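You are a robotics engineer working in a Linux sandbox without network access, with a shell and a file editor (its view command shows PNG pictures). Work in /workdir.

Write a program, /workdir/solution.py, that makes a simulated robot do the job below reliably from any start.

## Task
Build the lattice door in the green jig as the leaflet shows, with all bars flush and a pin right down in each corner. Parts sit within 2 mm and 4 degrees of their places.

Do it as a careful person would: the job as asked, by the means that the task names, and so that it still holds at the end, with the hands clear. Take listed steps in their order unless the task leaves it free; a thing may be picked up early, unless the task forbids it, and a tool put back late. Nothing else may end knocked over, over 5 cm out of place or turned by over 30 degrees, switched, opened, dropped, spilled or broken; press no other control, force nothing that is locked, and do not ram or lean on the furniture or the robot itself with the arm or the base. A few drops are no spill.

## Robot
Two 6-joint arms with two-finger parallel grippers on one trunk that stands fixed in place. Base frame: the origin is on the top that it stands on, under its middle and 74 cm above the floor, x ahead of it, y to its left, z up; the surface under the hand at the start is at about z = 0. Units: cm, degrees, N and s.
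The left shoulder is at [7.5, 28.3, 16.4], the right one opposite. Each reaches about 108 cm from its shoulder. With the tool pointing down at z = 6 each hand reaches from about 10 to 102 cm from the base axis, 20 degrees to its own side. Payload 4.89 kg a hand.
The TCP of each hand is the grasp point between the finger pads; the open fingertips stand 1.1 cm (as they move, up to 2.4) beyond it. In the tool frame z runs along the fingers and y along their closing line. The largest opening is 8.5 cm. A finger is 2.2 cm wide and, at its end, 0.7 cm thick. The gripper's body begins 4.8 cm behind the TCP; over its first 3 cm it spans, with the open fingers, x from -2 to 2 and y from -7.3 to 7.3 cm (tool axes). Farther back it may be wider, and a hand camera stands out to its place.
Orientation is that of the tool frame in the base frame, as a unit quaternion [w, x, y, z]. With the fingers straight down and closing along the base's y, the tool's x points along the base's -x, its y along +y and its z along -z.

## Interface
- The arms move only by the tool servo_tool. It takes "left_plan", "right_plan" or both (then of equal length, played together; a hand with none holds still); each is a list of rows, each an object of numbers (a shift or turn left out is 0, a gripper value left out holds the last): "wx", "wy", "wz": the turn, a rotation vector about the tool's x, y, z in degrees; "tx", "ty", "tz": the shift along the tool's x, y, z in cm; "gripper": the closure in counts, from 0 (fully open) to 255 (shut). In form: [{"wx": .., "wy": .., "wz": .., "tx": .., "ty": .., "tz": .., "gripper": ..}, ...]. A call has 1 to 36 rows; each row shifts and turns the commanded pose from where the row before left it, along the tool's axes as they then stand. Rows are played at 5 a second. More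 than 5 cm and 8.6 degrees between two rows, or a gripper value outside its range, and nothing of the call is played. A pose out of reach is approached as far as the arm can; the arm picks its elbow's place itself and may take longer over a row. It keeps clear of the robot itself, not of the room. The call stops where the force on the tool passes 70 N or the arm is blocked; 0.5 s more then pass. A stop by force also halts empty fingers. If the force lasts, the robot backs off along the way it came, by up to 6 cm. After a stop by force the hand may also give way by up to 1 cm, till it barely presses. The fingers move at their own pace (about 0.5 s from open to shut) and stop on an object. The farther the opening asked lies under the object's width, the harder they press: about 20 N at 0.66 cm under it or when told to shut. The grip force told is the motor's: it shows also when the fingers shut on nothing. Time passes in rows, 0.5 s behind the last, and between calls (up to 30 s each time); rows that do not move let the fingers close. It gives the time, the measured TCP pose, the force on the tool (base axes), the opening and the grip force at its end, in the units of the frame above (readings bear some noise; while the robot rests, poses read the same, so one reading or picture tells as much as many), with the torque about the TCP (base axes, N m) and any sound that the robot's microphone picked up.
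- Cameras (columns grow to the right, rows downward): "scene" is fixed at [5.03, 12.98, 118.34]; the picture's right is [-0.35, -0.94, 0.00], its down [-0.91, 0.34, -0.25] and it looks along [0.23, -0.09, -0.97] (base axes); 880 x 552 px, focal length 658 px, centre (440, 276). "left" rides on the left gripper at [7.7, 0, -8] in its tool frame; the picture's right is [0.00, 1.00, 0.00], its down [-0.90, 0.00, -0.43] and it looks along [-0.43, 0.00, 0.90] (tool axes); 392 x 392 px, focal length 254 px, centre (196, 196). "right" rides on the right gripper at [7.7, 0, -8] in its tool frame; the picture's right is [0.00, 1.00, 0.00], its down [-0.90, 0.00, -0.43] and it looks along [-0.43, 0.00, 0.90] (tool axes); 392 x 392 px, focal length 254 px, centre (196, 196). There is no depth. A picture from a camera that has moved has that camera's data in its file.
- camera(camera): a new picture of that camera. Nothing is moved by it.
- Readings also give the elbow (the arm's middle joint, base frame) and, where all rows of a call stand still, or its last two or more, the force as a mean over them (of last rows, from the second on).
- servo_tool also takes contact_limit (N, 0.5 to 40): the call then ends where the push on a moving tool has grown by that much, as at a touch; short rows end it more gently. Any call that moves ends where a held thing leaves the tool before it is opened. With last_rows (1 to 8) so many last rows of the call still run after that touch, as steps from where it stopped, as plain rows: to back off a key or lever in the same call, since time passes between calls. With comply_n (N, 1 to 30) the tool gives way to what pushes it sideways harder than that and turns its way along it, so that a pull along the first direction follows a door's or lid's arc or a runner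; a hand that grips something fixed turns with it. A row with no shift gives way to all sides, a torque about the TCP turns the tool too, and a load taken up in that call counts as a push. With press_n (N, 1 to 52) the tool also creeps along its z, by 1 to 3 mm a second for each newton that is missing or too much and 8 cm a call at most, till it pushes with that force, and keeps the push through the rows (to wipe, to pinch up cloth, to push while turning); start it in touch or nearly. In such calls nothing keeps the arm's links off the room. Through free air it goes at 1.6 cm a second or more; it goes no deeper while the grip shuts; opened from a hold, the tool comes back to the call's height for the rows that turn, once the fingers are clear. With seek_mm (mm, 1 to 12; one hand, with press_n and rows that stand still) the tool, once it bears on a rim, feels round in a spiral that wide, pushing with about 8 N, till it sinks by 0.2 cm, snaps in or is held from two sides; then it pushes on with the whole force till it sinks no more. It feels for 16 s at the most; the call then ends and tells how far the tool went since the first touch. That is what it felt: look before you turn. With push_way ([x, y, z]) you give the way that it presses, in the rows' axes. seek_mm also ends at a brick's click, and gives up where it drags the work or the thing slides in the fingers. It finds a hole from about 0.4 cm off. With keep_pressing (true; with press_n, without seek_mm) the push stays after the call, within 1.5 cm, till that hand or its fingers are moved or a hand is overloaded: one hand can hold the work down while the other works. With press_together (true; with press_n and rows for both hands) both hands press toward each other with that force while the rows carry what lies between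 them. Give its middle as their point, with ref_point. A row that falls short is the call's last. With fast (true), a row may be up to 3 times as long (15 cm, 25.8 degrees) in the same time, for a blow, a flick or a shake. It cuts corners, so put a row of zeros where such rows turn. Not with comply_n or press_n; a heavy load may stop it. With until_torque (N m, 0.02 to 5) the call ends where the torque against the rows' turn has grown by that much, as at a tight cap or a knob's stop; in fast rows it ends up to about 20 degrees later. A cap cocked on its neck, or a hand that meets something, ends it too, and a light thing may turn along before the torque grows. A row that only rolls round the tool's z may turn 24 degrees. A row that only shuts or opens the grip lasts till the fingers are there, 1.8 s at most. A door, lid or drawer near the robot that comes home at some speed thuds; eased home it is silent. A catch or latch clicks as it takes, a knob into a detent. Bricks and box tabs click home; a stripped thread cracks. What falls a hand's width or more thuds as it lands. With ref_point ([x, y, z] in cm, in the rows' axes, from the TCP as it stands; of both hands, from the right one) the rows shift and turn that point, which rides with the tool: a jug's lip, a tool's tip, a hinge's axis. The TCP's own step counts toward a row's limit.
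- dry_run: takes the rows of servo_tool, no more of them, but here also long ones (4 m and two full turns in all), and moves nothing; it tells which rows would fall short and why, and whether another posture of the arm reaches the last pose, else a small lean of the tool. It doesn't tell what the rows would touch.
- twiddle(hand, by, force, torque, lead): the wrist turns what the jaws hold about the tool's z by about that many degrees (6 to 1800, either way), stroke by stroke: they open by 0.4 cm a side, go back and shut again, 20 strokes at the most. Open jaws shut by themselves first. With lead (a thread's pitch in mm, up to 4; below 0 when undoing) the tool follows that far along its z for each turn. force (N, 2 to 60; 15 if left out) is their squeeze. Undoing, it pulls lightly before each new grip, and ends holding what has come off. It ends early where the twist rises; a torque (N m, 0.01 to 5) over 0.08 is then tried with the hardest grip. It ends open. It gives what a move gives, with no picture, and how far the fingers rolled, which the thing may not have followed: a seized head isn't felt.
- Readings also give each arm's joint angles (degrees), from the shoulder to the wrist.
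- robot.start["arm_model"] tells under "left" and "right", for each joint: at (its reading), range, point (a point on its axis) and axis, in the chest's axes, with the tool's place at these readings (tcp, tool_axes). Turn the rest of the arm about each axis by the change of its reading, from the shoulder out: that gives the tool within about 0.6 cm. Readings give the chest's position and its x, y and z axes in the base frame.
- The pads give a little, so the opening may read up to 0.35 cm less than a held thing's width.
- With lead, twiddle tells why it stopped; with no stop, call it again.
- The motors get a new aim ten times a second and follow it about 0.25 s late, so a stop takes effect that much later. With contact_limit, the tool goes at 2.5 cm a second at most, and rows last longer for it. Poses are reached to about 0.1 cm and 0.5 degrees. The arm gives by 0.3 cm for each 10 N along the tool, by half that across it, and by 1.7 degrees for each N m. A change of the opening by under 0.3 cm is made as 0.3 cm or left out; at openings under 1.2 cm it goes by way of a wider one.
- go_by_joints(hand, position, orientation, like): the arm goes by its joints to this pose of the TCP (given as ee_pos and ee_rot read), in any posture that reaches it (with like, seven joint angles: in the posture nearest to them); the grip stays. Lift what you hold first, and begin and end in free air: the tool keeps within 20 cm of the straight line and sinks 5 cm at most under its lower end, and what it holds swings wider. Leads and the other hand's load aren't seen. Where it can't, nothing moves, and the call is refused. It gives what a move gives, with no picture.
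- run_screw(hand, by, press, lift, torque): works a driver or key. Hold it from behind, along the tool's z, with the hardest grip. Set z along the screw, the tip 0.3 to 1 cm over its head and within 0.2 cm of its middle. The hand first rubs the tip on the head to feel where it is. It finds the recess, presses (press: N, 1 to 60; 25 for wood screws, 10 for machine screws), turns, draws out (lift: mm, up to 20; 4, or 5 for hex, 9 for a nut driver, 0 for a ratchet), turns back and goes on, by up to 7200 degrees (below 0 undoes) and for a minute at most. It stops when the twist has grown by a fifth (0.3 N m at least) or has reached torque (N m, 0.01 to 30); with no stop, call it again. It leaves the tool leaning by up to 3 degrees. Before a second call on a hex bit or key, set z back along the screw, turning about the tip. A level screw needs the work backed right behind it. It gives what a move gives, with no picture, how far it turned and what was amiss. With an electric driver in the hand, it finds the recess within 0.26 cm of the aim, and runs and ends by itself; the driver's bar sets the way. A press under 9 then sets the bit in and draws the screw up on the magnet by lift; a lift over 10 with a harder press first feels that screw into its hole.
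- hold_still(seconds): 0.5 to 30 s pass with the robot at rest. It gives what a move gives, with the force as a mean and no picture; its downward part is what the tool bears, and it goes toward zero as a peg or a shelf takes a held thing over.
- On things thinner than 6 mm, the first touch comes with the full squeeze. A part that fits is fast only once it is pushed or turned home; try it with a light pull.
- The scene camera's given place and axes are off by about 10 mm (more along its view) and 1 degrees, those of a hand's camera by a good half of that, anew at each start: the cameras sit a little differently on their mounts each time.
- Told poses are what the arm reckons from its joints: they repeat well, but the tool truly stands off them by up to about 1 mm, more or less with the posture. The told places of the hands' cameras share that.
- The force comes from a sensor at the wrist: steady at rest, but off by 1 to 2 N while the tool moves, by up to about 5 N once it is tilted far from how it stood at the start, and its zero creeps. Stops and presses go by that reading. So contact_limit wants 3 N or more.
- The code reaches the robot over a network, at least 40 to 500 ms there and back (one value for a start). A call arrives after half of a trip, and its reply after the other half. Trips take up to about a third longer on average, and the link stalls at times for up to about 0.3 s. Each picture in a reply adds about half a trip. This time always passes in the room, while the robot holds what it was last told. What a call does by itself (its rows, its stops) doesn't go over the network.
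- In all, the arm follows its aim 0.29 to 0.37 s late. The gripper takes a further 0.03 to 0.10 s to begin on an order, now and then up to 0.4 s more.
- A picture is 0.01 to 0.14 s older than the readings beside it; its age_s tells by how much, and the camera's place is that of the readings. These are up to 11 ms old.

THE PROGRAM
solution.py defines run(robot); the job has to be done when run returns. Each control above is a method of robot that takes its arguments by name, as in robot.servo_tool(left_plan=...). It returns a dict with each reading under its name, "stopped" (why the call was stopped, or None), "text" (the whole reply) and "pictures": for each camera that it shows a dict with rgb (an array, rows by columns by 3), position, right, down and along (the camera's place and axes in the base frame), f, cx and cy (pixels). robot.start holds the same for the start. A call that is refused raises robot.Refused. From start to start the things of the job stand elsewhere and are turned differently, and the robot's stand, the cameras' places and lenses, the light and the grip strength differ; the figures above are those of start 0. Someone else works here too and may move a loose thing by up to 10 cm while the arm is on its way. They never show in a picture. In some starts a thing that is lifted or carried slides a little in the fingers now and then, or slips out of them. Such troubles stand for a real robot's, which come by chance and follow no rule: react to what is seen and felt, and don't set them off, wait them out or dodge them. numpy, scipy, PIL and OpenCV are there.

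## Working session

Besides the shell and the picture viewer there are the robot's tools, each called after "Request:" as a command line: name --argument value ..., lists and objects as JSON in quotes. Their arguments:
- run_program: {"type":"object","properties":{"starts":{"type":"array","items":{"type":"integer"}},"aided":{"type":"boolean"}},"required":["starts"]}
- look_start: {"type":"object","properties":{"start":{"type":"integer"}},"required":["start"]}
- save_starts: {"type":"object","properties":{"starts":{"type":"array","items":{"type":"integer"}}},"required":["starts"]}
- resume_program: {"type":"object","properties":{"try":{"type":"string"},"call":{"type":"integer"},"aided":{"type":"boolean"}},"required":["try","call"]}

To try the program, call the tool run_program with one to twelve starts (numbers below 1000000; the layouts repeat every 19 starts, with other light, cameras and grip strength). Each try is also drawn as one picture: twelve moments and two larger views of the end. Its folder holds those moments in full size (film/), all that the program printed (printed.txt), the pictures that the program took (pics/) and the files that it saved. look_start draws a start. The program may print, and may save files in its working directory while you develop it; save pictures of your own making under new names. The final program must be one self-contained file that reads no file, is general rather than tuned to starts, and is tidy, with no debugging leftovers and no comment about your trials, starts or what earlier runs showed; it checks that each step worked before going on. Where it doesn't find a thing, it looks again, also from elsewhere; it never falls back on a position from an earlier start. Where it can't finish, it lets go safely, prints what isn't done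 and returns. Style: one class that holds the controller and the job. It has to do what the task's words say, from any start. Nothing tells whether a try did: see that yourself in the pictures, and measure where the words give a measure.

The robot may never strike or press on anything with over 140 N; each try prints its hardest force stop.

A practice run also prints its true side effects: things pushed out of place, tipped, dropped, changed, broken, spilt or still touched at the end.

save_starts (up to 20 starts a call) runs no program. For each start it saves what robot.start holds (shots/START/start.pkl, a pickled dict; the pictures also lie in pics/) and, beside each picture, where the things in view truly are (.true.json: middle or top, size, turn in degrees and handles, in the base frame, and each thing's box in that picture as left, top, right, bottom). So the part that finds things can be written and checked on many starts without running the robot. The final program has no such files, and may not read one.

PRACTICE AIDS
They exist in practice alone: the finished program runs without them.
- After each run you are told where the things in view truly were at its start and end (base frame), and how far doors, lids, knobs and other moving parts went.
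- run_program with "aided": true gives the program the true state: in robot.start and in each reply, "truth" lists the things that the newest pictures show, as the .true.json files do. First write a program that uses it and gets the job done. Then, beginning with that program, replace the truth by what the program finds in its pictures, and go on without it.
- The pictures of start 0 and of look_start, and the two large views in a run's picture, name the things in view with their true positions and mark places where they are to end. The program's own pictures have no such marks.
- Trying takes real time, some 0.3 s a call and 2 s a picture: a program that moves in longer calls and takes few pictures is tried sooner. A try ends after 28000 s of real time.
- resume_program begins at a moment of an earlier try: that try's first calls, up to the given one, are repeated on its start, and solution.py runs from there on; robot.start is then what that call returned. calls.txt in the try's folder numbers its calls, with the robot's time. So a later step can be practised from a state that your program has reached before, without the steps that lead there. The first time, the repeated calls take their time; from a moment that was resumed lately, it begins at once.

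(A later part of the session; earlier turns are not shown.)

```bash
cd /workdir && cat src/c_find.py src/d_motion.py
```

```text
# ---------------------------------------------------------------- finding things

CELL = 0.2


def ground_grid(middle, radius, height, yaw=0):
    steps = np.arange(-radius, radius + CELL / 2, CELL)
    cells = np.stack(np.broadcast_arrays(steps[:, None], steps[None], 0.), -1)
    return placed(frame(middle[0], middle[1], height, yaw), cells)


def top_view(shots, colour, cells):
    """For each cell, from -1 to 1, whether the pictures show the colour there; 0 if none shows it."""
    total, weight = np.zeros(cells.shape[:2]), np.full(cells.shape[:2], 1e-9)
    for shot in shots:
        pixels = pixels_of(shot, cells).astype(np.float32)
        steepness = unit(shot.camera[:3, 3] - cells)[..., 2]
        share = cv2.remap(shot.clear, pixels, None, cv2.INTER_NEAREST) * steepness ** 6
        total += share * (2 * cv2.remap(shot.layers[colour], pixels, None, cv2.INTER_LINEAR) - 1)
        weight += share
    return (total / weight).astype(np.float32)


def find_jig(shots):
    """The rough pose of the green plate, or None."""
    cells = ground_grid((35, 0), 55, 1.2)
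    green = cv2.morphologyEx(np.uint8(top_view(shots, 'green', cells) > 0), cv2.MORPH_OPEN, np.ones((7, 7)))
    labels, count = ndimage.label(green)
    for label in range(1, count + 1):
        (x, y), sides, angle = cv2.minAreaRect(cells[labels == label][:, :2].astype(np.float32))
        if np.abs(np.sort(sides)[::-1] - 2 * JIG.half[:2]).max() < 2.5:
            return frame(x, y, yaw=(angle + 90 * (sides[1] > sides[0])) % 180)
    return None


def find_leaflet(shots, jig):
    """The frame in the middle of the white leaflet's lower edge, beyond the jig; or None."""
    best, leaflet = 0.25, None
    for yaw in range(-16, 17, 2):
        cells = placed(frame(jig[0, 3], jig[1, 3], yaw=yaw), np.stack(np.broadcast_arrays(
            np.arange(13, 36, 0.5)[:, None], np.arange(-45, 45, 1.), 0.), -1))
        votes, seen = np.zeros((2, len(cells) - 3, cells.shape[1]))
        for shot in shots:
            pixels = pixels_of(shot, cells)
            white, free = sample(shot.layers['white'], pixels), sample(shot.free, pixels)
            counted = free[3:] * free[:-3] * (white[:-3] > 0.15)
            votes += counted * (2 * ramp(white[3:] / (white[:-3] + 0.01), 1.05, 1.2) - 1)
            seen += counted
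        score = ndimage.uniform_filter(votes / np.maximum(seen, 1), (3, 42), mode='constant')
        row, column = np.unravel_index(score.argmax(), score.shape)
        if score.max() > best:
            best, leaflet = score.max(), frame(*cells[row + 1, column, :2], yaw=yaw)
    return leaflet


def find_bars(shots, shape, middle, radius):
    """Rough poses of bars of this shape round a place, with scores, the likeliest first."""
    cells = ground_grid(middle, radius + shape.half[0], 2 * shape.half[2])
    view = top_view(shots, shape.colour, cells)
    size, centre = len(view), (len(view) - 1) / 2
    length, width = (2 * np.round(shape.half[:2] / CELL - 0.51).astype(int) + 1).tolist()
    best, best_yaw = np.full(view.shape, -1, np.float32), np.zeros(view.shape)
    for yaw in np.arange(-90, 90, 2):
        turn = cv2.getRotationMatrix2D((centre, centre), -float(yaw), 1)
        turned = cv2.warpAffine(view, turn, (size, size))
        strips, stubs = (cv2.blur(np.maximum(turned, 0), sides) for sides in ((3, length), (width, 11)))
        beside = sum(np.roll(strips, u * (width // 2 + 3), 1) for u in (-1, 1))
        beyond = sum(np.roll(stubs, u * (length // 2 + 12), 0) for u in (-1, 1))
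        score = cv2.blur(turned, (width, length)) - 0.4 * beside - 0.15 * beyond
        score = cv2.warpAffine(score, turn, (size, size), flags=cv2.WARP_INVERSE_MAP | cv2.INTER_LINEAR)
        best_yaw[score > best] = yaw
        best = np.maximum(best, score)
    found = []
    while best.max() > 0.15 and len(found) < 10:
        at = np.unravel_index(best.argmax(), best.shape)
        pose = frame(*cells[at][:2], shape.half[2], best_yaw[at])
        found.append((best[at], pose))
        along, across, _ = np.abs(np.moveaxis(placed(inv(pose), cells), -1, 0))
        alike = np.abs(wrapped(2 * (best_yaw - best_yaw[at]))) < 30
        best[alike & (along < 2 * shape.half[0] - 3) & (across < shape.half[1] + 0.5 + along / 12)] = -1
        best[np.hypot(along, across) < 1] = -1
    return found


def find_pins(shots, middle, radius):
    """Rough poses of pins round a place, with scores, the likeliest first."""
    spots = []
    for shot in shots:
        labels, _ = ndimage.label(cv2.blur(shot.layers['red'] * shot.clear, (3, 3)) > 0.55)
        for pixels in ndimage.value_indices(labels, ignore_value=0).values():
            place = on_plane(shot, np.mean(pixels, axis=1)[None, ::-1], 2)[0]
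            area = len(pixels[0]) * (placed(inv(shot.camera), place)[2] / shot.f) ** 2
            if 0.25 < area < 6 and len(pixels[0]) > 6 and norm(place[:2] - middle) < radius:
                spots.append(place)
    found = []
    for spot in spots:
        cells = ground_grid(spot, 1.6, 0)
        scores = cv2.blur(np.dstack([top_view(shots, 'red', cells + (0, 0, z)) for z in (0.4, 1.6, 2.6, 3.5)]), (3, 3))
        row, column, _ = np.unravel_index(scores.argmax(), scores.shape)
        found.append(((scores.max() + 1) / 2, frame(*cells[row, column, :2], PIN.half[2])))
    distinct = []
    for score, pose in sorted(found, key=lambda pair: -pair[0]):
        if all(norm(pose[:2, 3] - other[:2, 3]) > 2 for _, other in distinct):
            distinct.append((score, pose))
    return distinct


def find_parts(shots, shape, middle, radius):
    return find_pins(shots, middle, radius) if shape is PIN else find_bars(shots, shape, middle, radius)


def mismatch(shape, first, second):
    """How much two poses of a part differ as seen from above, as a length."""
    turn = 0 if shape is PIN else abs(wrapped(2 * (yaw_of(first) - yaw_of(second)))) / 2
    return norm(first[:2, 3] - second[:2, 3]) + turn / 4


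def rolled(spread, roll):
    """A spread as it reads in the axes of a bar that is rolled by a multiple of 90 degrees."""
    return np.take(spread, (0, 2, 1, 3, 5, 4)) if roll % 180 else spread


def fit_any_face(shots, shape, guess, spread, reach, others=(), on_table=False):
    """The pose of a bar near a guess, on whichever face and end for end."""
    poses = []
    for roll, turn in product((0, 90, 180, 270), (0, 180)):
        start = guess @ frame(yaw=turn, roll=roll)
        if on_table:
            start[2, 3] = shape.half[1 if roll % 180 else 2]
        poses.append(fit(shots, shape, start, rolled(spread, roll), coarse_to_fine(shape, reach), others))
    return max(poses, key=lambda pose: merit_of(shots, shape, pose, others))


def resting_bar(shots, shape, rough, known):
    """The pose of a bar that lies flat on the table near a rough pose."""
    guess = frame(*rough[:3, 3], yaw_of(rough))
    return fit_any_face(shots, shape, guess, (1, 1, 0.003, 0.03, 0.03, 2), 6, known, on_table=True)


def held_bar(shot, shape, guess):
    """The pose of a bar in the fingers, where it may have slid down or tipped about their closing line."""
    def share(pose):
        found = np.concatenate(agreement([shot], shape, pose))
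        return found.sum() / max(len(found), 40)

    roll = 90 * (abs(guess[:3, 2] @ shot.tool[:3, 1]) > 0.7)
    pads = shot.tool @ frame(z=tip_length(0) - 0.5)
    starts = [raised(pads @ frame(pitch=pitch) @ inv(pads) @ guess, -drop)
              for drop, pitch in product((0, 0.7), range(-20, 21, 4))]
    slid = max((fit([shot], shape, start, rolled((0.1, 0.1, 0.4, 0.1, 3, 0.5), roll), coarse_to_fine(shape, 12))
                for start in starts), key=share)
    firm = fit([shot], shape, guess, rolled((0.03, 0.1, 0.01, 0.1, 0.05, 0.5), roll), coarse_to_fine(shape, 6))
    return slid if share(slid) > share(firm) + 0.12 else firm


def propped_bar(shots, shape, rough, known):
    """The pose of a bar that lies on other things, from views of different sides."""
    ends = pixels_of(shots[0], placed(rough, np.outer((-1, 1), (shape.half[0], 0, 0)) + (0, 0, shape.half[2])))
    levels = [on_plane(shots[0], ends, height) for height in np.arange(0.6, 7, 0.3)]
    pairs = np.array([(first[0], second[1]) for first, second in product(levels, repeat=2)])
    lines = np.linspace(pairs[:, 0], pairs[:, 1], 40, axis=1)
    shown = np.mean([top_view([shot], shape.colour, lines) for shot in shots[1:]], axis=(0, 2))
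    start, end = pairs[shown >= shown.max() - 0.03].mean(0)
    x, y, z = unit(end - start)
    guess = frame(*(start + end) / 2, np.degrees(np.arctan2(y, x)), -np.degrees(np.arcsin(z)))
    return fit_any_face(shots, shape, guess, (1, 0.5, 0.5, 10, 3, 3), 12, known)


def pin_pose(middle, axis):
    """A pin's pose with its z along the axis, pointing up, and its y level."""
    x, y, z = unit(axis) * np.copysign(1, axis[2])
    return frame(*middle, np.degrees(np.arctan2(y, x)), np.degrees(np.arccos(min(z, 1))))


def resting_pin(shots, rough, known):
    """The pose of a pin near a rough pose, from views of different sides; or None."""
    steps = np.arange(-3, 3.01, 0.12)
    voxels = np.stack(np.meshgrid(steps, steps, steps[4:] + 2.6, indexing='ij'), -1) + (*rough[:2, 3], 0)
    red = np.min([sample(shot.layers['red'] * shot.clear, pixels_of(shot, voxels)) for shot in shots], axis=0) > 0.4
    red[red] = ~inside(voxels[red], known)
    labels, _ = ndimage.label(red)
    clouds = [voxels[labels == label] for label in np.flatnonzero(np.bincount(labels.ravel()) > 150) if label]
    scored = []
    for cloud in sorted(clouds, key=len)[-3:]:
        middle = cloud.mean(0)
        axis = np.linalg.svd(cloud - middle, full_matrices=False)[2][0]
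        level = min((0.4, 1.6, 3, 3.4), key=lambda height: abs(height - middle[2]))
        guesses = [(0.12, frame(*middle[:2], z), (0.5, 0.5, 0.02, 0.1, 0.1, 0.01)) for z in (1.6, 2, 2.8)]
        guesses += [(0.08, pin_pose((*middle[:2], level), axis * (1, 1, 0.001)), (0.02, 0.5, 0.5, 15, 0.1, 0.01)),
                    (0, pin_pose(middle, axis), (0.5, 0.5, 0.5, 15, 15, 0.01))]
        for bonus, guess, spread in guesses:
            pose = fit(shots, PIN, guess, spread, coarse_to_fine(PIN, 6), known)
            pose = pin_pose(pose[:3, 3], pose[:3, 2])
            away = norm(pose[:2, 3] - rough[:2, 3])
            scored.append((score_of(shots, PIN, pose, known) + bonus - away / 20, pose))
    return max(scored, key=lambda pair: pair[0])[1] if scored else None


# ---------------------------------------------------------------- planning moves

def unwound(hand, tool):
    """A tool pose as its place, its yaw as the wrist's joint has to reach it, and its lean."""
    x, y, z, w = Rotation.from_matrix((tool @ DOWN)[:3, :3]).as_quat()
    heading = wrist_of(hand, tool)[1]
    yaw = heading + wrapped(np.degrees(2 * np.arctan2(z, w)) - heading)
    lean = step_between(frame(yaw=yaw), tool @ DOWN)[3:5]
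    return np.r_[tool[:3, 3], yaw, lean]


def wound(states):
    """The tool poses for rows of such six numbers."""
    turns = (Rotation.from_euler('z', states[:, 3:4], degrees=True)
             * Rotation.from_rotvec(np.c_[states[:, 4:], np.zeros(len(states))], degrees=True))
    tools = np.tile(np.eye(4), (len(states), 1, 1))
    tools[:, :3, :3], tools[:, :3, 3] = turns.as_matrix(), states[:, :3]
    return tools @ DOWN


def path_through(states, stride=4.0, turn=8.0):
    """Tool poses, one for each row, from the first state on through the others."""
    dense = []
    for start, end in zip(states, states[1:]):
        change = end - start
        count = int(np.ceil(max(norm(change[:3]) / stride, norm(change[3:]) / turn, 1e-3)))
        dense += list(np.linspace(start, end, count + 1)[1:])
    return wound(np.array(dense))


def rows_for(start, tools):
    steps = [step_between(a, b) for a, b in zip([start, *tools], tools)]
    return [dict(zip(('tx', 'ty', 'tz', 'wx', 'wy', 'wz'), step.tolist())) for step in steps]


def hand_balls(opening, camera=2.3):
    """Balls (x, y, z, radius) in the tool's frame that stand for the hand; the first four are the fingertips."""
    side, tip = opening / 2, tip_length(opening)
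    pairs = [(0.9, side + 0.3, tip - 0.2, 0.2), (-0.9, side + 0.3, tip - 0.2, 0.2), (0, side + 1.2, -3, 1.7),
             (0, max(side + 1.3, 3.8), -6.5, 2.3), (8, 1, -9.5, camera)]
    trunk = [(0, 0, z, radius) for z, radius in ((-11, 5.2), (-15, 4.3), (-19, 4.3), (-24, 4.3))]
    return np.array([(x, u * y, z, radius) for x, y, z, radius in pairs for u in (-1, 1)] + trunk)


def balls_of(opening, load):
    """Balls in the tool's frame that stand for the hand and what it holds."""
    if load is None:
        return hand_balls(opening)
    middles = placed(load.held, spine_of(load.shape))
    return np.r_[hand_balls(opening), np.c_[middles, np.full(len(middles), load.shape.half.min())]]


def gap_to_rod(points, start, end, radius):
    start, way = np.asarray(start), np.subtract(end, start)
    share = np.clip(((points - start) * way).sum(-1) / (way * way).sum(-1), 0, 1)
    return norm(points - start - share[..., None] * way, axis=-1) - radius


def gap_to_stand(points):
    """Distances from points to the arms' bases and the camera mast."""
    rods = [((*base, 0), (*base, 17), 7) for base in BASES.values()]
    rods += [((0, 0, 0), (0, 0, 8), 4.5), ((-11, 0, 12), (5.5, 0, 12), 3), ((0, -2.7, 11), (-16, -2.7, 78), 2)]
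    return np.min([gap_to_rod(points, *rod) for rod in rods], axis=0)


def slack(hand, tools, opening):
    """For each tool pose, how far the arm is from folding up, stretching out or being held off the robot."""
    radius, heading = wrist_of(hand, tools)
    ahead = np.c_[np.cos(np.radians(heading)), np.sin(np.radians(heading))]
    tcp, fingers = tools[:, :3, 3], tools[:, :3, 2]
    wrist = tcp - 24.2 * fingers
    link = 10 * unit(np.c_[-fingers[:, 2], (fingers[:, :2] * ahead).sum(1)])
    forearm = np.c_[np.sqrt(np.maximum(radius ** 2 - 13.3 ** 2, 0)), wrist[:, 2]] - link
    span = norm(forearm - (0, 16.4), axis=1)

    balls = hand_balls(opening, camera=0.9)
    points = carried(tools, balls)
    shoulder = np.c_[BASES[hand] + 13.3 * SIDES[hand] * ahead[:, ::-1] * (1, -1), np.full(len(tools), 16.4)]
    body = np.min([norm(points - shoulder[:, None], axis=2) - 8.8]
                  + [gap_to_rod(points, (*base, 0), (*base, 15.6), 9.4) for base in BASES.values()], axis=0)
    axis, mirror = np.linspace(tcp, wrist, 5), np.array([1, -SIDES[hand], 1])
    parked = [gap_to_rod(axis, mirror * (7.2, 28, 16), mirror * (7.2, 28, 58), 14).min(0),
              gap_to_rod(axis, mirror * (51, 33, 58), mirror * (51, 33, 82), 12).min(0)]
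    return np.min([span - 15.15, 81 - span, forearm[:, 1] - 9, (body - balls[:, 3]).min(1), *parked], axis=0)


def gap_to_leaflet(leaflet, points):
    """Distances from points to the leaning leaflet, whose frame lies in the middle of its lower edge."""
    back, side, up = np.moveaxis(placed(inv(leaflet), points), -1, 0)
    return np.max([0.5 * up - 0.866 * back, np.abs(side) - 21, up - 26.5], axis=0)


def carried(tools, points):
    """Points of the tool's frame in the base frame, a row for each tool pose."""
    return np.einsum('nij,mj->nmi', tools[:, :3, :3], points[:, :3]) + tools[:, None, :3, 3]


def lowest(tools, balls):
    return (carried(tools, balls)[..., 2] - balls[:, 3]).min(1)


def room(hand, tools, opening, load, leaflet):
    """For each tool pose, how much room is left round the hand and its load, and within the arm's reach."""
    balls = balls_of(opening, load)
    points = carried(tools, balls)
    gaps = np.minimum(gap_to_stand(points), gap_to_leaflet(leaflet, points)) - balls[:, 3]
    return np.minimum(gaps.min(1), slack(hand, tools, opening))


def route(hand, start, goal, caution, room_at):
    """The tool poses of the way from start to goal that is best in time and, with some caution, in room."""
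    first, last = unwound(hand, start), unwound(hand, goal)
    ways = [[first, last]]
    for x, y, shares in product(range(16, 57, 8), range(-72, 73, 8), ((0, 0), (0, 1), (0.5, 0.5), (1, 1))):
        ways.append([first, *(np.r_[x, y, (first + share * (last - first))[2:]] for share in shares), last])

    def duration(way):
        changes = np.diff(way, axis=0)
        return np.hypot(norm(changes[:, :3], axis=1) / 4, norm(changes[:, 3:], axis=1) / 8).sum()

    ends = room_at(np.array([start, goal])).min()
    best_cost, best_way = np.inf, None
    for way in sorted(ways, key=duration):
        if duration(way) > best_cost:
            break
        rooms = room_at(path_through(way, 2, 5))
        cost = (duration(way) + 100 * max(min(1.5, ends - 0.2) - rooms.min(), 0)
                + caution * (np.maximum(5 - rooms, 0) ** 2).sum())
        if cost < best_cost:
            best_cost, best_way = cost, way
    return path_through(best_way)


def view_pose(target, distance, yaw, pitch):
    """The tool pose from which the camera has the target in the middle of its picture."""
    return frame(*target, yaw, pitch) @ DOWN @ rigid(-placed(CAMERA_MOUNT, (0, 0, distance)), np.eye(3))


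def twist_of(hand, tools):
    """How far the wrist's last joint is turned."""
    upright = tools @ DOWN
    yaws = np.arctan2(upright[..., 1, 0] - upright[..., 0, 1], upright[..., 0, 0] + upright[..., 1, 1])
    return wrapped(np.degrees(yaws) - wrist_of(hand, tools)[1])


def awkwardness(hand, tools, opening, leaflet):
    """For each tool pose, a cost that grows as room gets tight, the wrist nears its stop or the hand lies flat."""
    tight = np.maximum(2 - room(hand, tools, opening, None, leaflet), 0)
    tight += np.maximum(3.7 - lowest(tools, hand_balls(opening)[4:]), 0)
    twist = np.abs(twist_of(hand, tools))
    return tight + tight ** 2 + twist / 150 + np.maximum(twist - 165, 0) * 5 + 100 * (tools[:, 2, 2] > -0.55)


# ---------------------------------------------------------------- grasps

def pinch(x, height, yaw, pitch):
    """The tool's pose in a part's frame, with the fingertips at x toward the camera and at a height."""
    return frame(yaw=yaw) @ frame(-x, 0, height, pitch=pitch) @ DOWN @ frame(z=-tip_length(0))


def corner_drop(pitch):
    return FINGER_HALF_WIDTH * abs(np.sin(np.radians(pitch)))


def bar_grasps(shape):
    """Ways to hold a bar by any face, each with its cost. Unless the face is its top, room is left for a second hand."""
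    steps = np.r_[0, 1.9, 4, 5.9, np.arange(8, shape.half[0], 2)]
    for roll, x, pitch, yaw in product((0, 90, 180, 270), np.unique([steps, -steps]),
                                       (0, 10, -10, 24, -24, 36, -36), (0, 180)):
        height = 0.2 - shape.half[1 if roll % 180 else 2] + corner_drop(pitch)
        cost = abs(abs(x) - 4 * (roll != 0)) / 2 + abs(pitch) / 10 + 3 * (roll == 180)
        yield cost, frame(roll=roll) @ pinch(x, height, yaw, pitch)


def pin_grasps():
    """Ways to hold a pin by either end, or across its middle or end to end as it lies, each with its cost."""
    choices = [(0, 0.45, pitch) for pitch in (0, 12, 24, 36, 48)]
    choices += [(0, 0.1, 48), (0, -0.1, 48), (0, -0.3, 48), (0.25, 0.3, 36), (0.5, 0.3, 48)]
    for (x, height, pitch), u, yaw, end in product(choices, (1, -1), range(0, 360, 15), (0, 180)):
        if pitch or u == 1:
            yield pitch / 10 + 2 * x + 4 * (0.45 - height), frame(roll=end) @ pinch(-u * x, height, yaw, u * pitch)
    for x, yaw in product((0, 0.8, -0.8), (0, 90, 180, 270)):
        yield abs(x), frame(pitch=-90) @ pinch(x, -0.25, yaw, 0)


def width_in(shape, grasp):
    """How wide a part is between the fingers."""
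    return 2 * shape.half[np.argmax(np.abs(grasp[:3, 1]))]


def can_seat(shape, grasp):
    """Whether a part held like this can go into its place. A short bar's fingers go between the long bars."""
    if shape is PIN:
        return abs(grasp[2, 2]) > 0.5
    along = abs(placed(grasp, (0, 0, tip_length(0)))[0])
    if shape is SHORT_BAR:
        return grasp[2, 2] < -0.98 and min(abs(along - 1.9), abs(along - 5.9)) < 0.35
    return grasp[2, 2] < -0.7 and along < min(shape.half[0] - 5.3, 8.5)


def by_its_top(grasp):
    """Whether a bar is held from the face that has to be up."""
    return grasp[2, 2] < -abs(grasp[1, 2])


def grasps_of(shape):
    """All ways to hold a part, as the tool's poses in its frame, with their costs and widths."""
    costs, grasps = map(np.array, zip(*(pin_grasps() if shape is PIN else bar_grasps(shape))))
    costs = costs + [0 if can_seat(shape, grasp) else 10 for grasp in grasps]
    return grasps, costs, np.array([width_in(shape, grasp) for grasp in grasps])


def equal_places(shape, place):
    """The poses of a part that fill its place equally well."""
    count = 24 if shape is PIN else 2 if shape.colour == 'wood' else 1
    ends = (0, 180) if shape is PIN else (0,)
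    return np.array([place @ frame(yaw=360 * k / count, roll=end) for k in range(count) for end in ends])


def finger_points(opening):
    """Points in the tool's frame that fill the ends of the open fingers."""
    return np.array([(x, side * (opening / 2 + share * thickness), tip_length(opening) - height)
                     for height, thickness in ((0, 0.85), (1, 0.85), (1.7, 1.4), (2.4, 1.75), (3, 2.1))
                     for x, side, share in product(np.linspace(-1.2, 1.2, 5), (-1, 1), (0.05, 0.5, 1))])


def obstruction(tools, opening, shots, known):
    """For each tool pose, a cost that grows as the open fingers meet the table, known things or seen ones."""
    fingers = carried(tools, finger_points(opening))
    blocked = inside(fingers, known)
    for colour, top in (('red', 1.8), ('wood', 1.2), ('red', 3), ('wood', 2)):
        spots = fingers * (1, 1, 0) + (0, 0, top)
        shown = np.min([top_view([shot], colour, spots) for shot in shots], axis=0) > 0
        blocked |= shown & (fingers[..., 2] < top + 0.1) & (top < 2 or len(shots) > 1)
    return 0.8 * blocked.sum(1) + 100 * np.maximum(0.05 - fingers[..., 2].min(1), 0)


def meeting_pose(giver, own, other):
    """The pose in which a bar is passed on: pointing ahead, each hand's grasp leaning to its own side."""
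    first, second = (unit(-grasp[:3, 2] * (0, 1, 1)) for grasp in (own, other))
    up, left = unit(first + second), SIDES[giver] * unit(first - second)
    return rigid((33, 0, 9), [np.cross(left, up), left, up])


def wiggle(radius, swing, rounds):
    """Offsets that feel round a place in growing circles while swinging about the vertical."""
    count = 6 * rounds
    angles, sizes = np.arange(1, count + 1) * 2 * np.pi / 6.4, np.linspace(0.5, 1, count)
    return [frame(s * radius * np.cos(a), s * radius * np.sin(a), yaw=s * swing * np.sin(0.62 * a))
            for a, s in zip(angles, sizes)] + [np.eye(4)]


def grip(opening):
    """A row that sets the fingers to an opening."""
    return {'gripper': round(255 * (1 - min(opening / WIDE_OPEN, 1)))}


def standoff(tool, least=3):
    """The pose, back along the fingers, from which a grasp is approached."""
    return tool @ frame(z=-max(least, (4.8 - lowest(tool[None], hand_balls(0))[0]) / max(-tool[2, 2], 0.5)))
```

```bash
cd /workdir && sed -n 1,320p src/e_job.py
```

```text
# ---------------------------------------------------------------- the job

PARKING = {'left': frame(51, 33, 58) @ DOWN, 'right': frame(51, -33, 58) @ DOWN}
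SURVEY = {'left': [(46, 30), (28, 14), (30, 38), (40, 58)],
          'right': [(48, -50), (28, -56), (24, -36), (16, -18), (20, 2), (46, 12), (46, -20)]}
TRAVEL_HEIGHT = 5.4
FINGER_PLAY = 0.7
CREEP = 0.3
PLATE_TOP, FRAME_TOP = 1.2, 3.0


class LatticeDoor:
    """The controller of both arms and the job of building the door."""

    def __init__(self, robot):
        self.robot = robot
        self.tool, self.opening = {}, {}
        self.take_in(robot.start)
        self.mount = dict.fromkeys(BASES, CAMERA_MOUNT)
        self.cast, self.jig, self.table = {}, {}, {}
        self.leaflet = frame(48, 0)
        self.hand = 'right'
        self.load = None
        self.surveys, self.leads, self.taken, self.built = [], {}, [], []
        self.fresh_surveys = 0

    def note(self, *words):
        print('   ', *words)

    # ------------------------------------------------------------ moving

    def take_in(self, reply):
        for hand in BASES:
            w, x, y, z = reply[f'{hand}_ee_rot']
            self.tool[hand] = rigid(reply[f'{hand}_ee_pos'], Rotation.from_quat((x, y, z, w)).as_matrix())
            self.opening[hand] = reply[f'{hand}_grip_width']
        return reply

    @property
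    def here(self):
        return self.tool[self.hand]

    def play(self, rows, **options):
        """Plays rows with the working hand, in several calls if need be. Returns the last reply."""
        for begin in range(0, len(rows), 36):
            reply = self.take_in(self.robot.servo_tool(**{f'{self.hand}_plan': rows[begin:begin + 36]}, **options))
            if reply['stopped']:
                break
        return reply

    def path(self, poses, stride=4.0):
        """The tool poses, one for each row, from the first pose straight through the others."""
        return list(path_through([unwound(self.hand, pose) for pose in poses], stride))

    def is_at(self, goal, within=0.5):
        error = step_between(self.here, goal)
        return norm(error[:3]) < within and norm(error[3:]) < 4 * within

    def move(self, goal, stride):
        self.play(rows_for(self.here, self.path([self.here, goal], stride)))

    def approach(self, near, goal, force):
        """Goes to a pose near the goal and creeps on to the goal, unless something is touched."""
        tools = self.path([self.here, near], 2) + self.path([near, goal], CREEP)
        self.play(rows_for(self.here, tools), contact_limit=force)

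    def height_at(self, tool):
        """How high the lowest point of the hand and its load is at a tool pose."""
        return lowest(tool[None], balls_of(self.opening[self.hand], self.load))[0]

    def travel_height(self):
        """The height that clears the work. A held bar is given room to tip in the fingers."""
        return TRAVEL_HEIGHT + (0.2 * self.load.shape.half[0] if self.load else 0)

    def can_follow(self, tools, opening):
        """Whether the arm can follow these tool poses. Where that is in doubt, the robot is asked."""
        if slack(self.hand, np.array(tools), opening).min() > 5:
            return True
        rows = rows_for(self.here, tools[::-1 - len(tools) // 36][::-1])
        if self.load is None:
            rows[0].update(grip(opening))
        return 'fall short' not in self.robot.dry_run(**{f'{self.hand}_plan': rows})['text']

    def lift_by(self, rise):
        """The tool poses of a lift: straight up, or back along the fingers where the robot is in the way."""
        here = self.here
        back = here @ frame(z=-rise / max(-here[2, 2], 0.5))
        for poses in ([raised(here, rise)], [raised(here, 2), raised(back, 2)], [back]):
            tools = self.path([here, *poses], 2.2)
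            if self.can_follow(tools, self.opening[self.hand]):
                return tools
        return self.path([here, here @ frame(z=-3)], 2.2)

    def way_to(self, goal, opening, then=()):
        """The tool poses of a lift clear of the work and those of a way from there to the goal, after
        which the arm can go on through further poses; or None."""
        rise = min(self.travel_height(), self.height_at(goal)) - self.height_at(self.here)
        lift = self.lift_by(rise) if rise > 0.3 else []
        widest = max(opening, self.opening[self.hand])
        for caution in (0, 0.1, 2):
            way = list(route(self.hand, [self.here, *lift][-1], goal, caution,
                             lambda tools: room(self.hand, tools, widest, self.load, self.leaflet)))
            if self.can_follow([*lift, *way, *then], opening):
                return lift, way
        return None

    def travel(self, goal, opening=None):
        """Goes to the goal round whatever is in the way, setting the opening if one is given.
        Tells whether the hand arrived."""
        found = self.way_to(goal, self.opening[self.hand] if opening is None else opening)
        if found is None:
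            return False
        lift, way = found
        rows = rows_for(self.here, lift + way)
        if opening is not None:
            rows[len(lift)].update(grip(opening))
        self.play(rows)
        return self.is_at(goal)

    def handiest(self, tools):
        """The index of the tool pose that is easiest to go to."""
        costs = awkwardness(self.hand, tools, self.opening[self.hand], self.leaflet)
        return np.argmin(costs + np.abs(twist_of(self.hand, tools) - twist_of(self.hand, self.here)) / 100)

    def park(self):
        """Takes the working hand high up, out of the other's way."""
        for _ in range(3):
            if self.travel(PARKING[self.hand], WIDE_OPEN):
                return
            self.move(self.here @ frame(z=-5), 2)
        raise RuntimeError(f'the {self.hand} hand could not be taken out of the way')

    def work_with(self, hand):
        """Makes this hand the working one, with the other parked."""
        if hand != self.hand:
            self.park()
            self.hand = hand

    def press(self, rows, force):
        return self.play(rows, press_n=force, push_way=(-self.here[2, :3]).tolist())

    def touch(self, place, force):
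        """Presses the shut fingertips on a place from above. Returns the height at which they rest."""
        turn = self.here[:3, :3]
        corner = turn @ (FINGER_HALF_WIDTH * np.clip(-10 * turn[2, 0], -1, 1), 0, tip_length(0))
        goal = rigid(place + (0, 0, 0.25) - corner, turn)
        self.approach(rigid((*goal[:2, 3], self.here[2, 3]), turn), goal, force)
        for _ in range(4):
            before = self.here[2, 3]
            reply = self.press([{}] * 5, force)
            if reply[f'{self.hand}_force'][2] > 0.4 * force or before - self.here[2, 3] < 0.05:
                break
        return self.here[2, 3] + corner[2]

    # ------------------------------------------------------------ looking

    def shoot(self):
        """A new picture of the hand's camera. Its axes tell the tool's more finely than the readings."""
        hand = self.hand
        picture = self.robot.camera(camera=hand)['pictures'][hand]
        axes = Rotation.from_matrix(np.transpose([picture[name] for name in ('right', 'down', 'along')]))
        self.tool[hand] = tool = rigid(self.here[:3, 3], axes.as_matrix() @ CAMERA_MOUNT[:3, :3].T)
        rgb = np.asarray(picture['rgb'], np.float32)
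        if hand not in self.cast:
            self.cast[hand] = colour_cast(rgb)
        shot = Record(hand=hand, tool=tool, camera=tool @ self.mount[hand], opening=self.opening[hand],
                      f=picture['f'], centre=np.array([picture['cx'], picture['cy']]) - 0.5,
                      layers=colour_layers(rgb, self.cast[hand]))
        shot.free = shot.clear = free_view(shot, 3 if hand in self.jig else 16)
        return shot

    def look(self, target, distance, yaw=None, pitch=10, unlike=None):
        """Takes a picture of the target from the easy pose that is most like the one asked."""
        if yaw is None:
            yaw = wrist_of(self.hand, frame(*target))[1]
        choices = np.array(list(product(range(-165, 181, 15), (0, 12, -12, 24, 36, 48), (0, 5, 10))))
        tools = np.array([view_pose(target, distance + c[2], yaw + c[0], pitch + c[1]) for c in choices])
        costs = np.abs(choices) @ (1 / 40, 1 / 12, 1 / 4) + awkwardness(self.hand, tools, WIDE_OPEN, self.leaflet)
        costs += 5 * np.maximum(TRAVEL_HEIGHT - lowest(tools, hand_balls(WIDE_OPEN)), 0)
        if unlike is not None:
            apart = norm((tools @ CAMERA_MOUNT)[:, :3, 2] - unlike.camera[:3, 2], axis=1)
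            costs += 30 * np.maximum(0.6 - apart, 0)
        for tool in tools[np.argsort(costs)[[0, 6, 25, 80]]]:
            if self.travel(tool, WIDE_OPEN):
                break
        return self.shoot()

    def locate_jig(self, turn):
        """The jig's rough pose, or None, and the pictures that were taken to find it."""
        shots = []
        for x, y in ((36, 0), (36, 18), (36, -18), (46, 0), (26, 0)):
            shots.append(self.look((x, y, 0), 48, turn, 15))
            rough = find_jig(shots)
            if rough is not None:
                break
        return rough, shots

    def calibrate(self):
        """Measures the jig, the camera's true place on the hand, and at what height the hand feels the table."""
        hand = self.hand
        for turn in (0, 15, -15):
            rough, shots = self.locate_jig(turn)
            if rough is None:
                continue
            self.leaflet = frame(rough[0, 3] + 17, rough[1, 3])
            shots.append(self.look(rough[:3, 3], 34, turn - 50, 15))
            for u, v, yaw in ((-1, 1, -80), (-1, -1, -25), (1, -1, 25), (1, 1, 80)):
                shots.append(self.look(placed(rough, (12.5 * u, 8.5 * v, PLATE_TOP)), 19, turn + yaw, 5))
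            jig = fit(shots, JIG, rough, (3, 3, 0.001, 0.03, 0.03, 3), coarse_to_fine(JIG, 24), mount_spread=(1,) * 6)
            self.note(hand, step_between(np.eye(4), jig), score_of(shots, JIG, jig),
                      step_between(shots[0].tool @ CAMERA_MOUNT, shots[0].camera))
            if score_of(shots, JIG, jig) > 0.6 and self.travel(frame(*jig[:2, 3], 4.8, yaw=60) @ DOWN, 0):
                self.table[hand] = self.touch(placed(jig, (0, 0, PLATE_TOP)), 6) - PLATE_TOP
                self.note('table', self.table[hand])
                if abs(self.table[hand]) < 0.5:
                    self.jig[hand], self.mount[hand] = jig, inv(shots[0].tool) @ shots[0].camera
                    self.surveys += shots[:-4]
                    return
        raise RuntimeError('the jig could not be measured')

    def survey(self, shift=(0, 0)):
        """Looks over the working hand's side of the table."""
        self.surveys += [self.look((*np.add(spot, shift), 0), 38, pitch=20) for spot in SURVEY[self.hand]]
        leaflet = find_leaflet(self.surveys, self.jig[self.hand])
        self.leaflet = self.leaflet if leaflet is None else leaflet
        self.note('leaflet', None if leaflet is None else step_between(np.eye(4), leaflet))

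    def known(self):
        """The jig and what is built in it."""
        jig = self.jig[self.hand]
        return [(JIG, jig)] + [(shape, jig @ place) for shape, place in self.built]

    def leads_in(self, shots, shape, middle, radius):
        """Rough poses of loose parts of this shape round a place, with scores, the likeliest first."""
        found = find_parts(shots, shape, middle, radius)
        found = [(score, pose) for score, pose in found if gap_to_leaflet(self.leaflet, pose[:3, 3]) > 0]
        self.note('leads', [(round(float(a), 2), *p[:2, 3].round(1).tolist(), round(yaw_of(p))) for a, p in found])
        return [(score, pose) for score, pose in found if score > 0.25]

    def next_lead(self, shape):
        """The rough pose of a part that has not been tried, from new surveys if need be; or None."""
        while True:
            if shape.name not in self.leads:
                shots = singled_out(self.surveys, shape, self.known() + self.taken)
                found = self.leads_in(shots, shape, (35, 0), 68)
                self.leads[shape.name] = [pose for score, pose in found if score > 0.5 * found[0][0]]
            if self.leads[shape.name]:
                return self.leads[shape.name].pop(0)
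            if self.fresh_surveys == 2:
                return None
            self.fresh_surveys += 1
            self.surveys, self.leads, self.taken = [], {}, []
            for hand in (self.hand, OTHER[self.hand]):
                self.work_with(hand)
                self.survey((-3 * self.fresh_surveys, 4 * SIDES[hand] * self.fresh_surveys))

    def search_near(self, shape, spot):
        """Looks round a place for a part that has gone astray, and makes it the next lead."""
        spot = np.array([*spot[:2], 1])
        heading = wrist_of(self.hand, frame(*spot))[1]
        shots = [self.look(spot, 34, heading + turn, 8) for turn in (-60, 60)]
        found = [self.leads_in(singled_out([shot], shape, self.known()), shape, spot[:2], 24) for shot in shots]
        old = self.leads.setdefault(shape.name, [])
        new = []
        for score, pose in sorted(sum(found, []), key=lambda pair: norm(pair[1][:2, 3] - spot[:2]) / 60 - pair[0]):
            if all(mismatch(shape, pose, other) > 2.5 for other in old + new):
                new.append(pose)
        old[:0] = new[:2]

    def sight(self, shape, lead, distance, yaw, pitch):
        """Takes a picture of a lead. Returns it with the rough poses of the parts that it may be."""
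        shots = singled_out([self.look(lead[:3, 3], distance, yaw, pitch)], shape, self.known())
        found = self.leads_in(shots, shape, lead[:2, 3], 12)
        found.sort(key=lambda pair: mismatch(shape, pair[1], lead) / 25 - pair[0])
        return shots, [pose for _, pose in found[:2]]

    def loose_score(self, shots, shape, pose):
        """How well the pictures show a part at a pose; 0 for one that is built in or would lie inside the jig."""
        known = self.known()
        if (any(kind is shape and norm(place[:3, 3] - pose[:3, 3]) < 0.7 for kind, place in known)
                or inside(placed(pose, spine_of(shape)), known[:1]).any()):
            return 0
        self.note('seen', step_between(np.eye(4), pose), round(score_of(shots, shape, pose, known), 2))
        return score_of(shots, shape, pose, known)

    def examine_bar(self, shape, lead):
        """Measures a bar at or near a lead; of several, the topmost. Returns its pose and the pictures, or None."""
        heading, known = wrist_of(self.hand, lead)[1], self.known()
        yaw = heading + wrapped(2 * (yaw_of(lead) - heading)) / 2
        shots, roughs = self.sight(shape, lead, shape.half[0] + 12, yaw, 20)
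        if not roughs:
            return None
        pose = resting_bar(shots, shape, roughs[0], known)
        if self.loose_score(shots, shape, pose) > 0.72:
            return pose, shots
        shots += singled_out([self.look(roughs[0][:3, 3], shape.half[0] + 14, yaw + 90, 0, shots[0])], shape, known)
        choices = [(0.1, resting_bar(shots, shape, pose, known))]
        for rough in roughs:
            pose = propped_bar(shots, shape, rough, known)
            choices.append((max(pose[2, 3] - 1.5 * shape.half[2], 0) / 4, pose))
        scored = [(bonus + score, pose) for bonus, pose in choices
                  if (score := self.loose_score(shots, shape, pose)) > 0.52]
        return (max(scored, key=lambda pair: pair[0])[1], shots) if scored else None

    def examine_pin(self, lead):
        """Measures a pin at or near a lead. Returns its pose and the pictures, or None."""
        heading, known = wrist_of(self.hand, lead)[1], self.known()
        first, roughs = self.sight(PIN, lead, 20, heading + 40, 0)
        for rough in roughs:
            shots = first + singled_out([self.look(rough[:3, 3], 18, heading - 40, 0, first[0])], PIN, known)
            pose = resting_pin(shots, rough, known)
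            if pose is not None and self.loose_score(shots, PIN, pose) > 0.55:
                return pose, shots
        return None

    # ------------------------------------------------------------ taking a part

    def choose_grasp(self, shape, pose, shots, place, failed):
```

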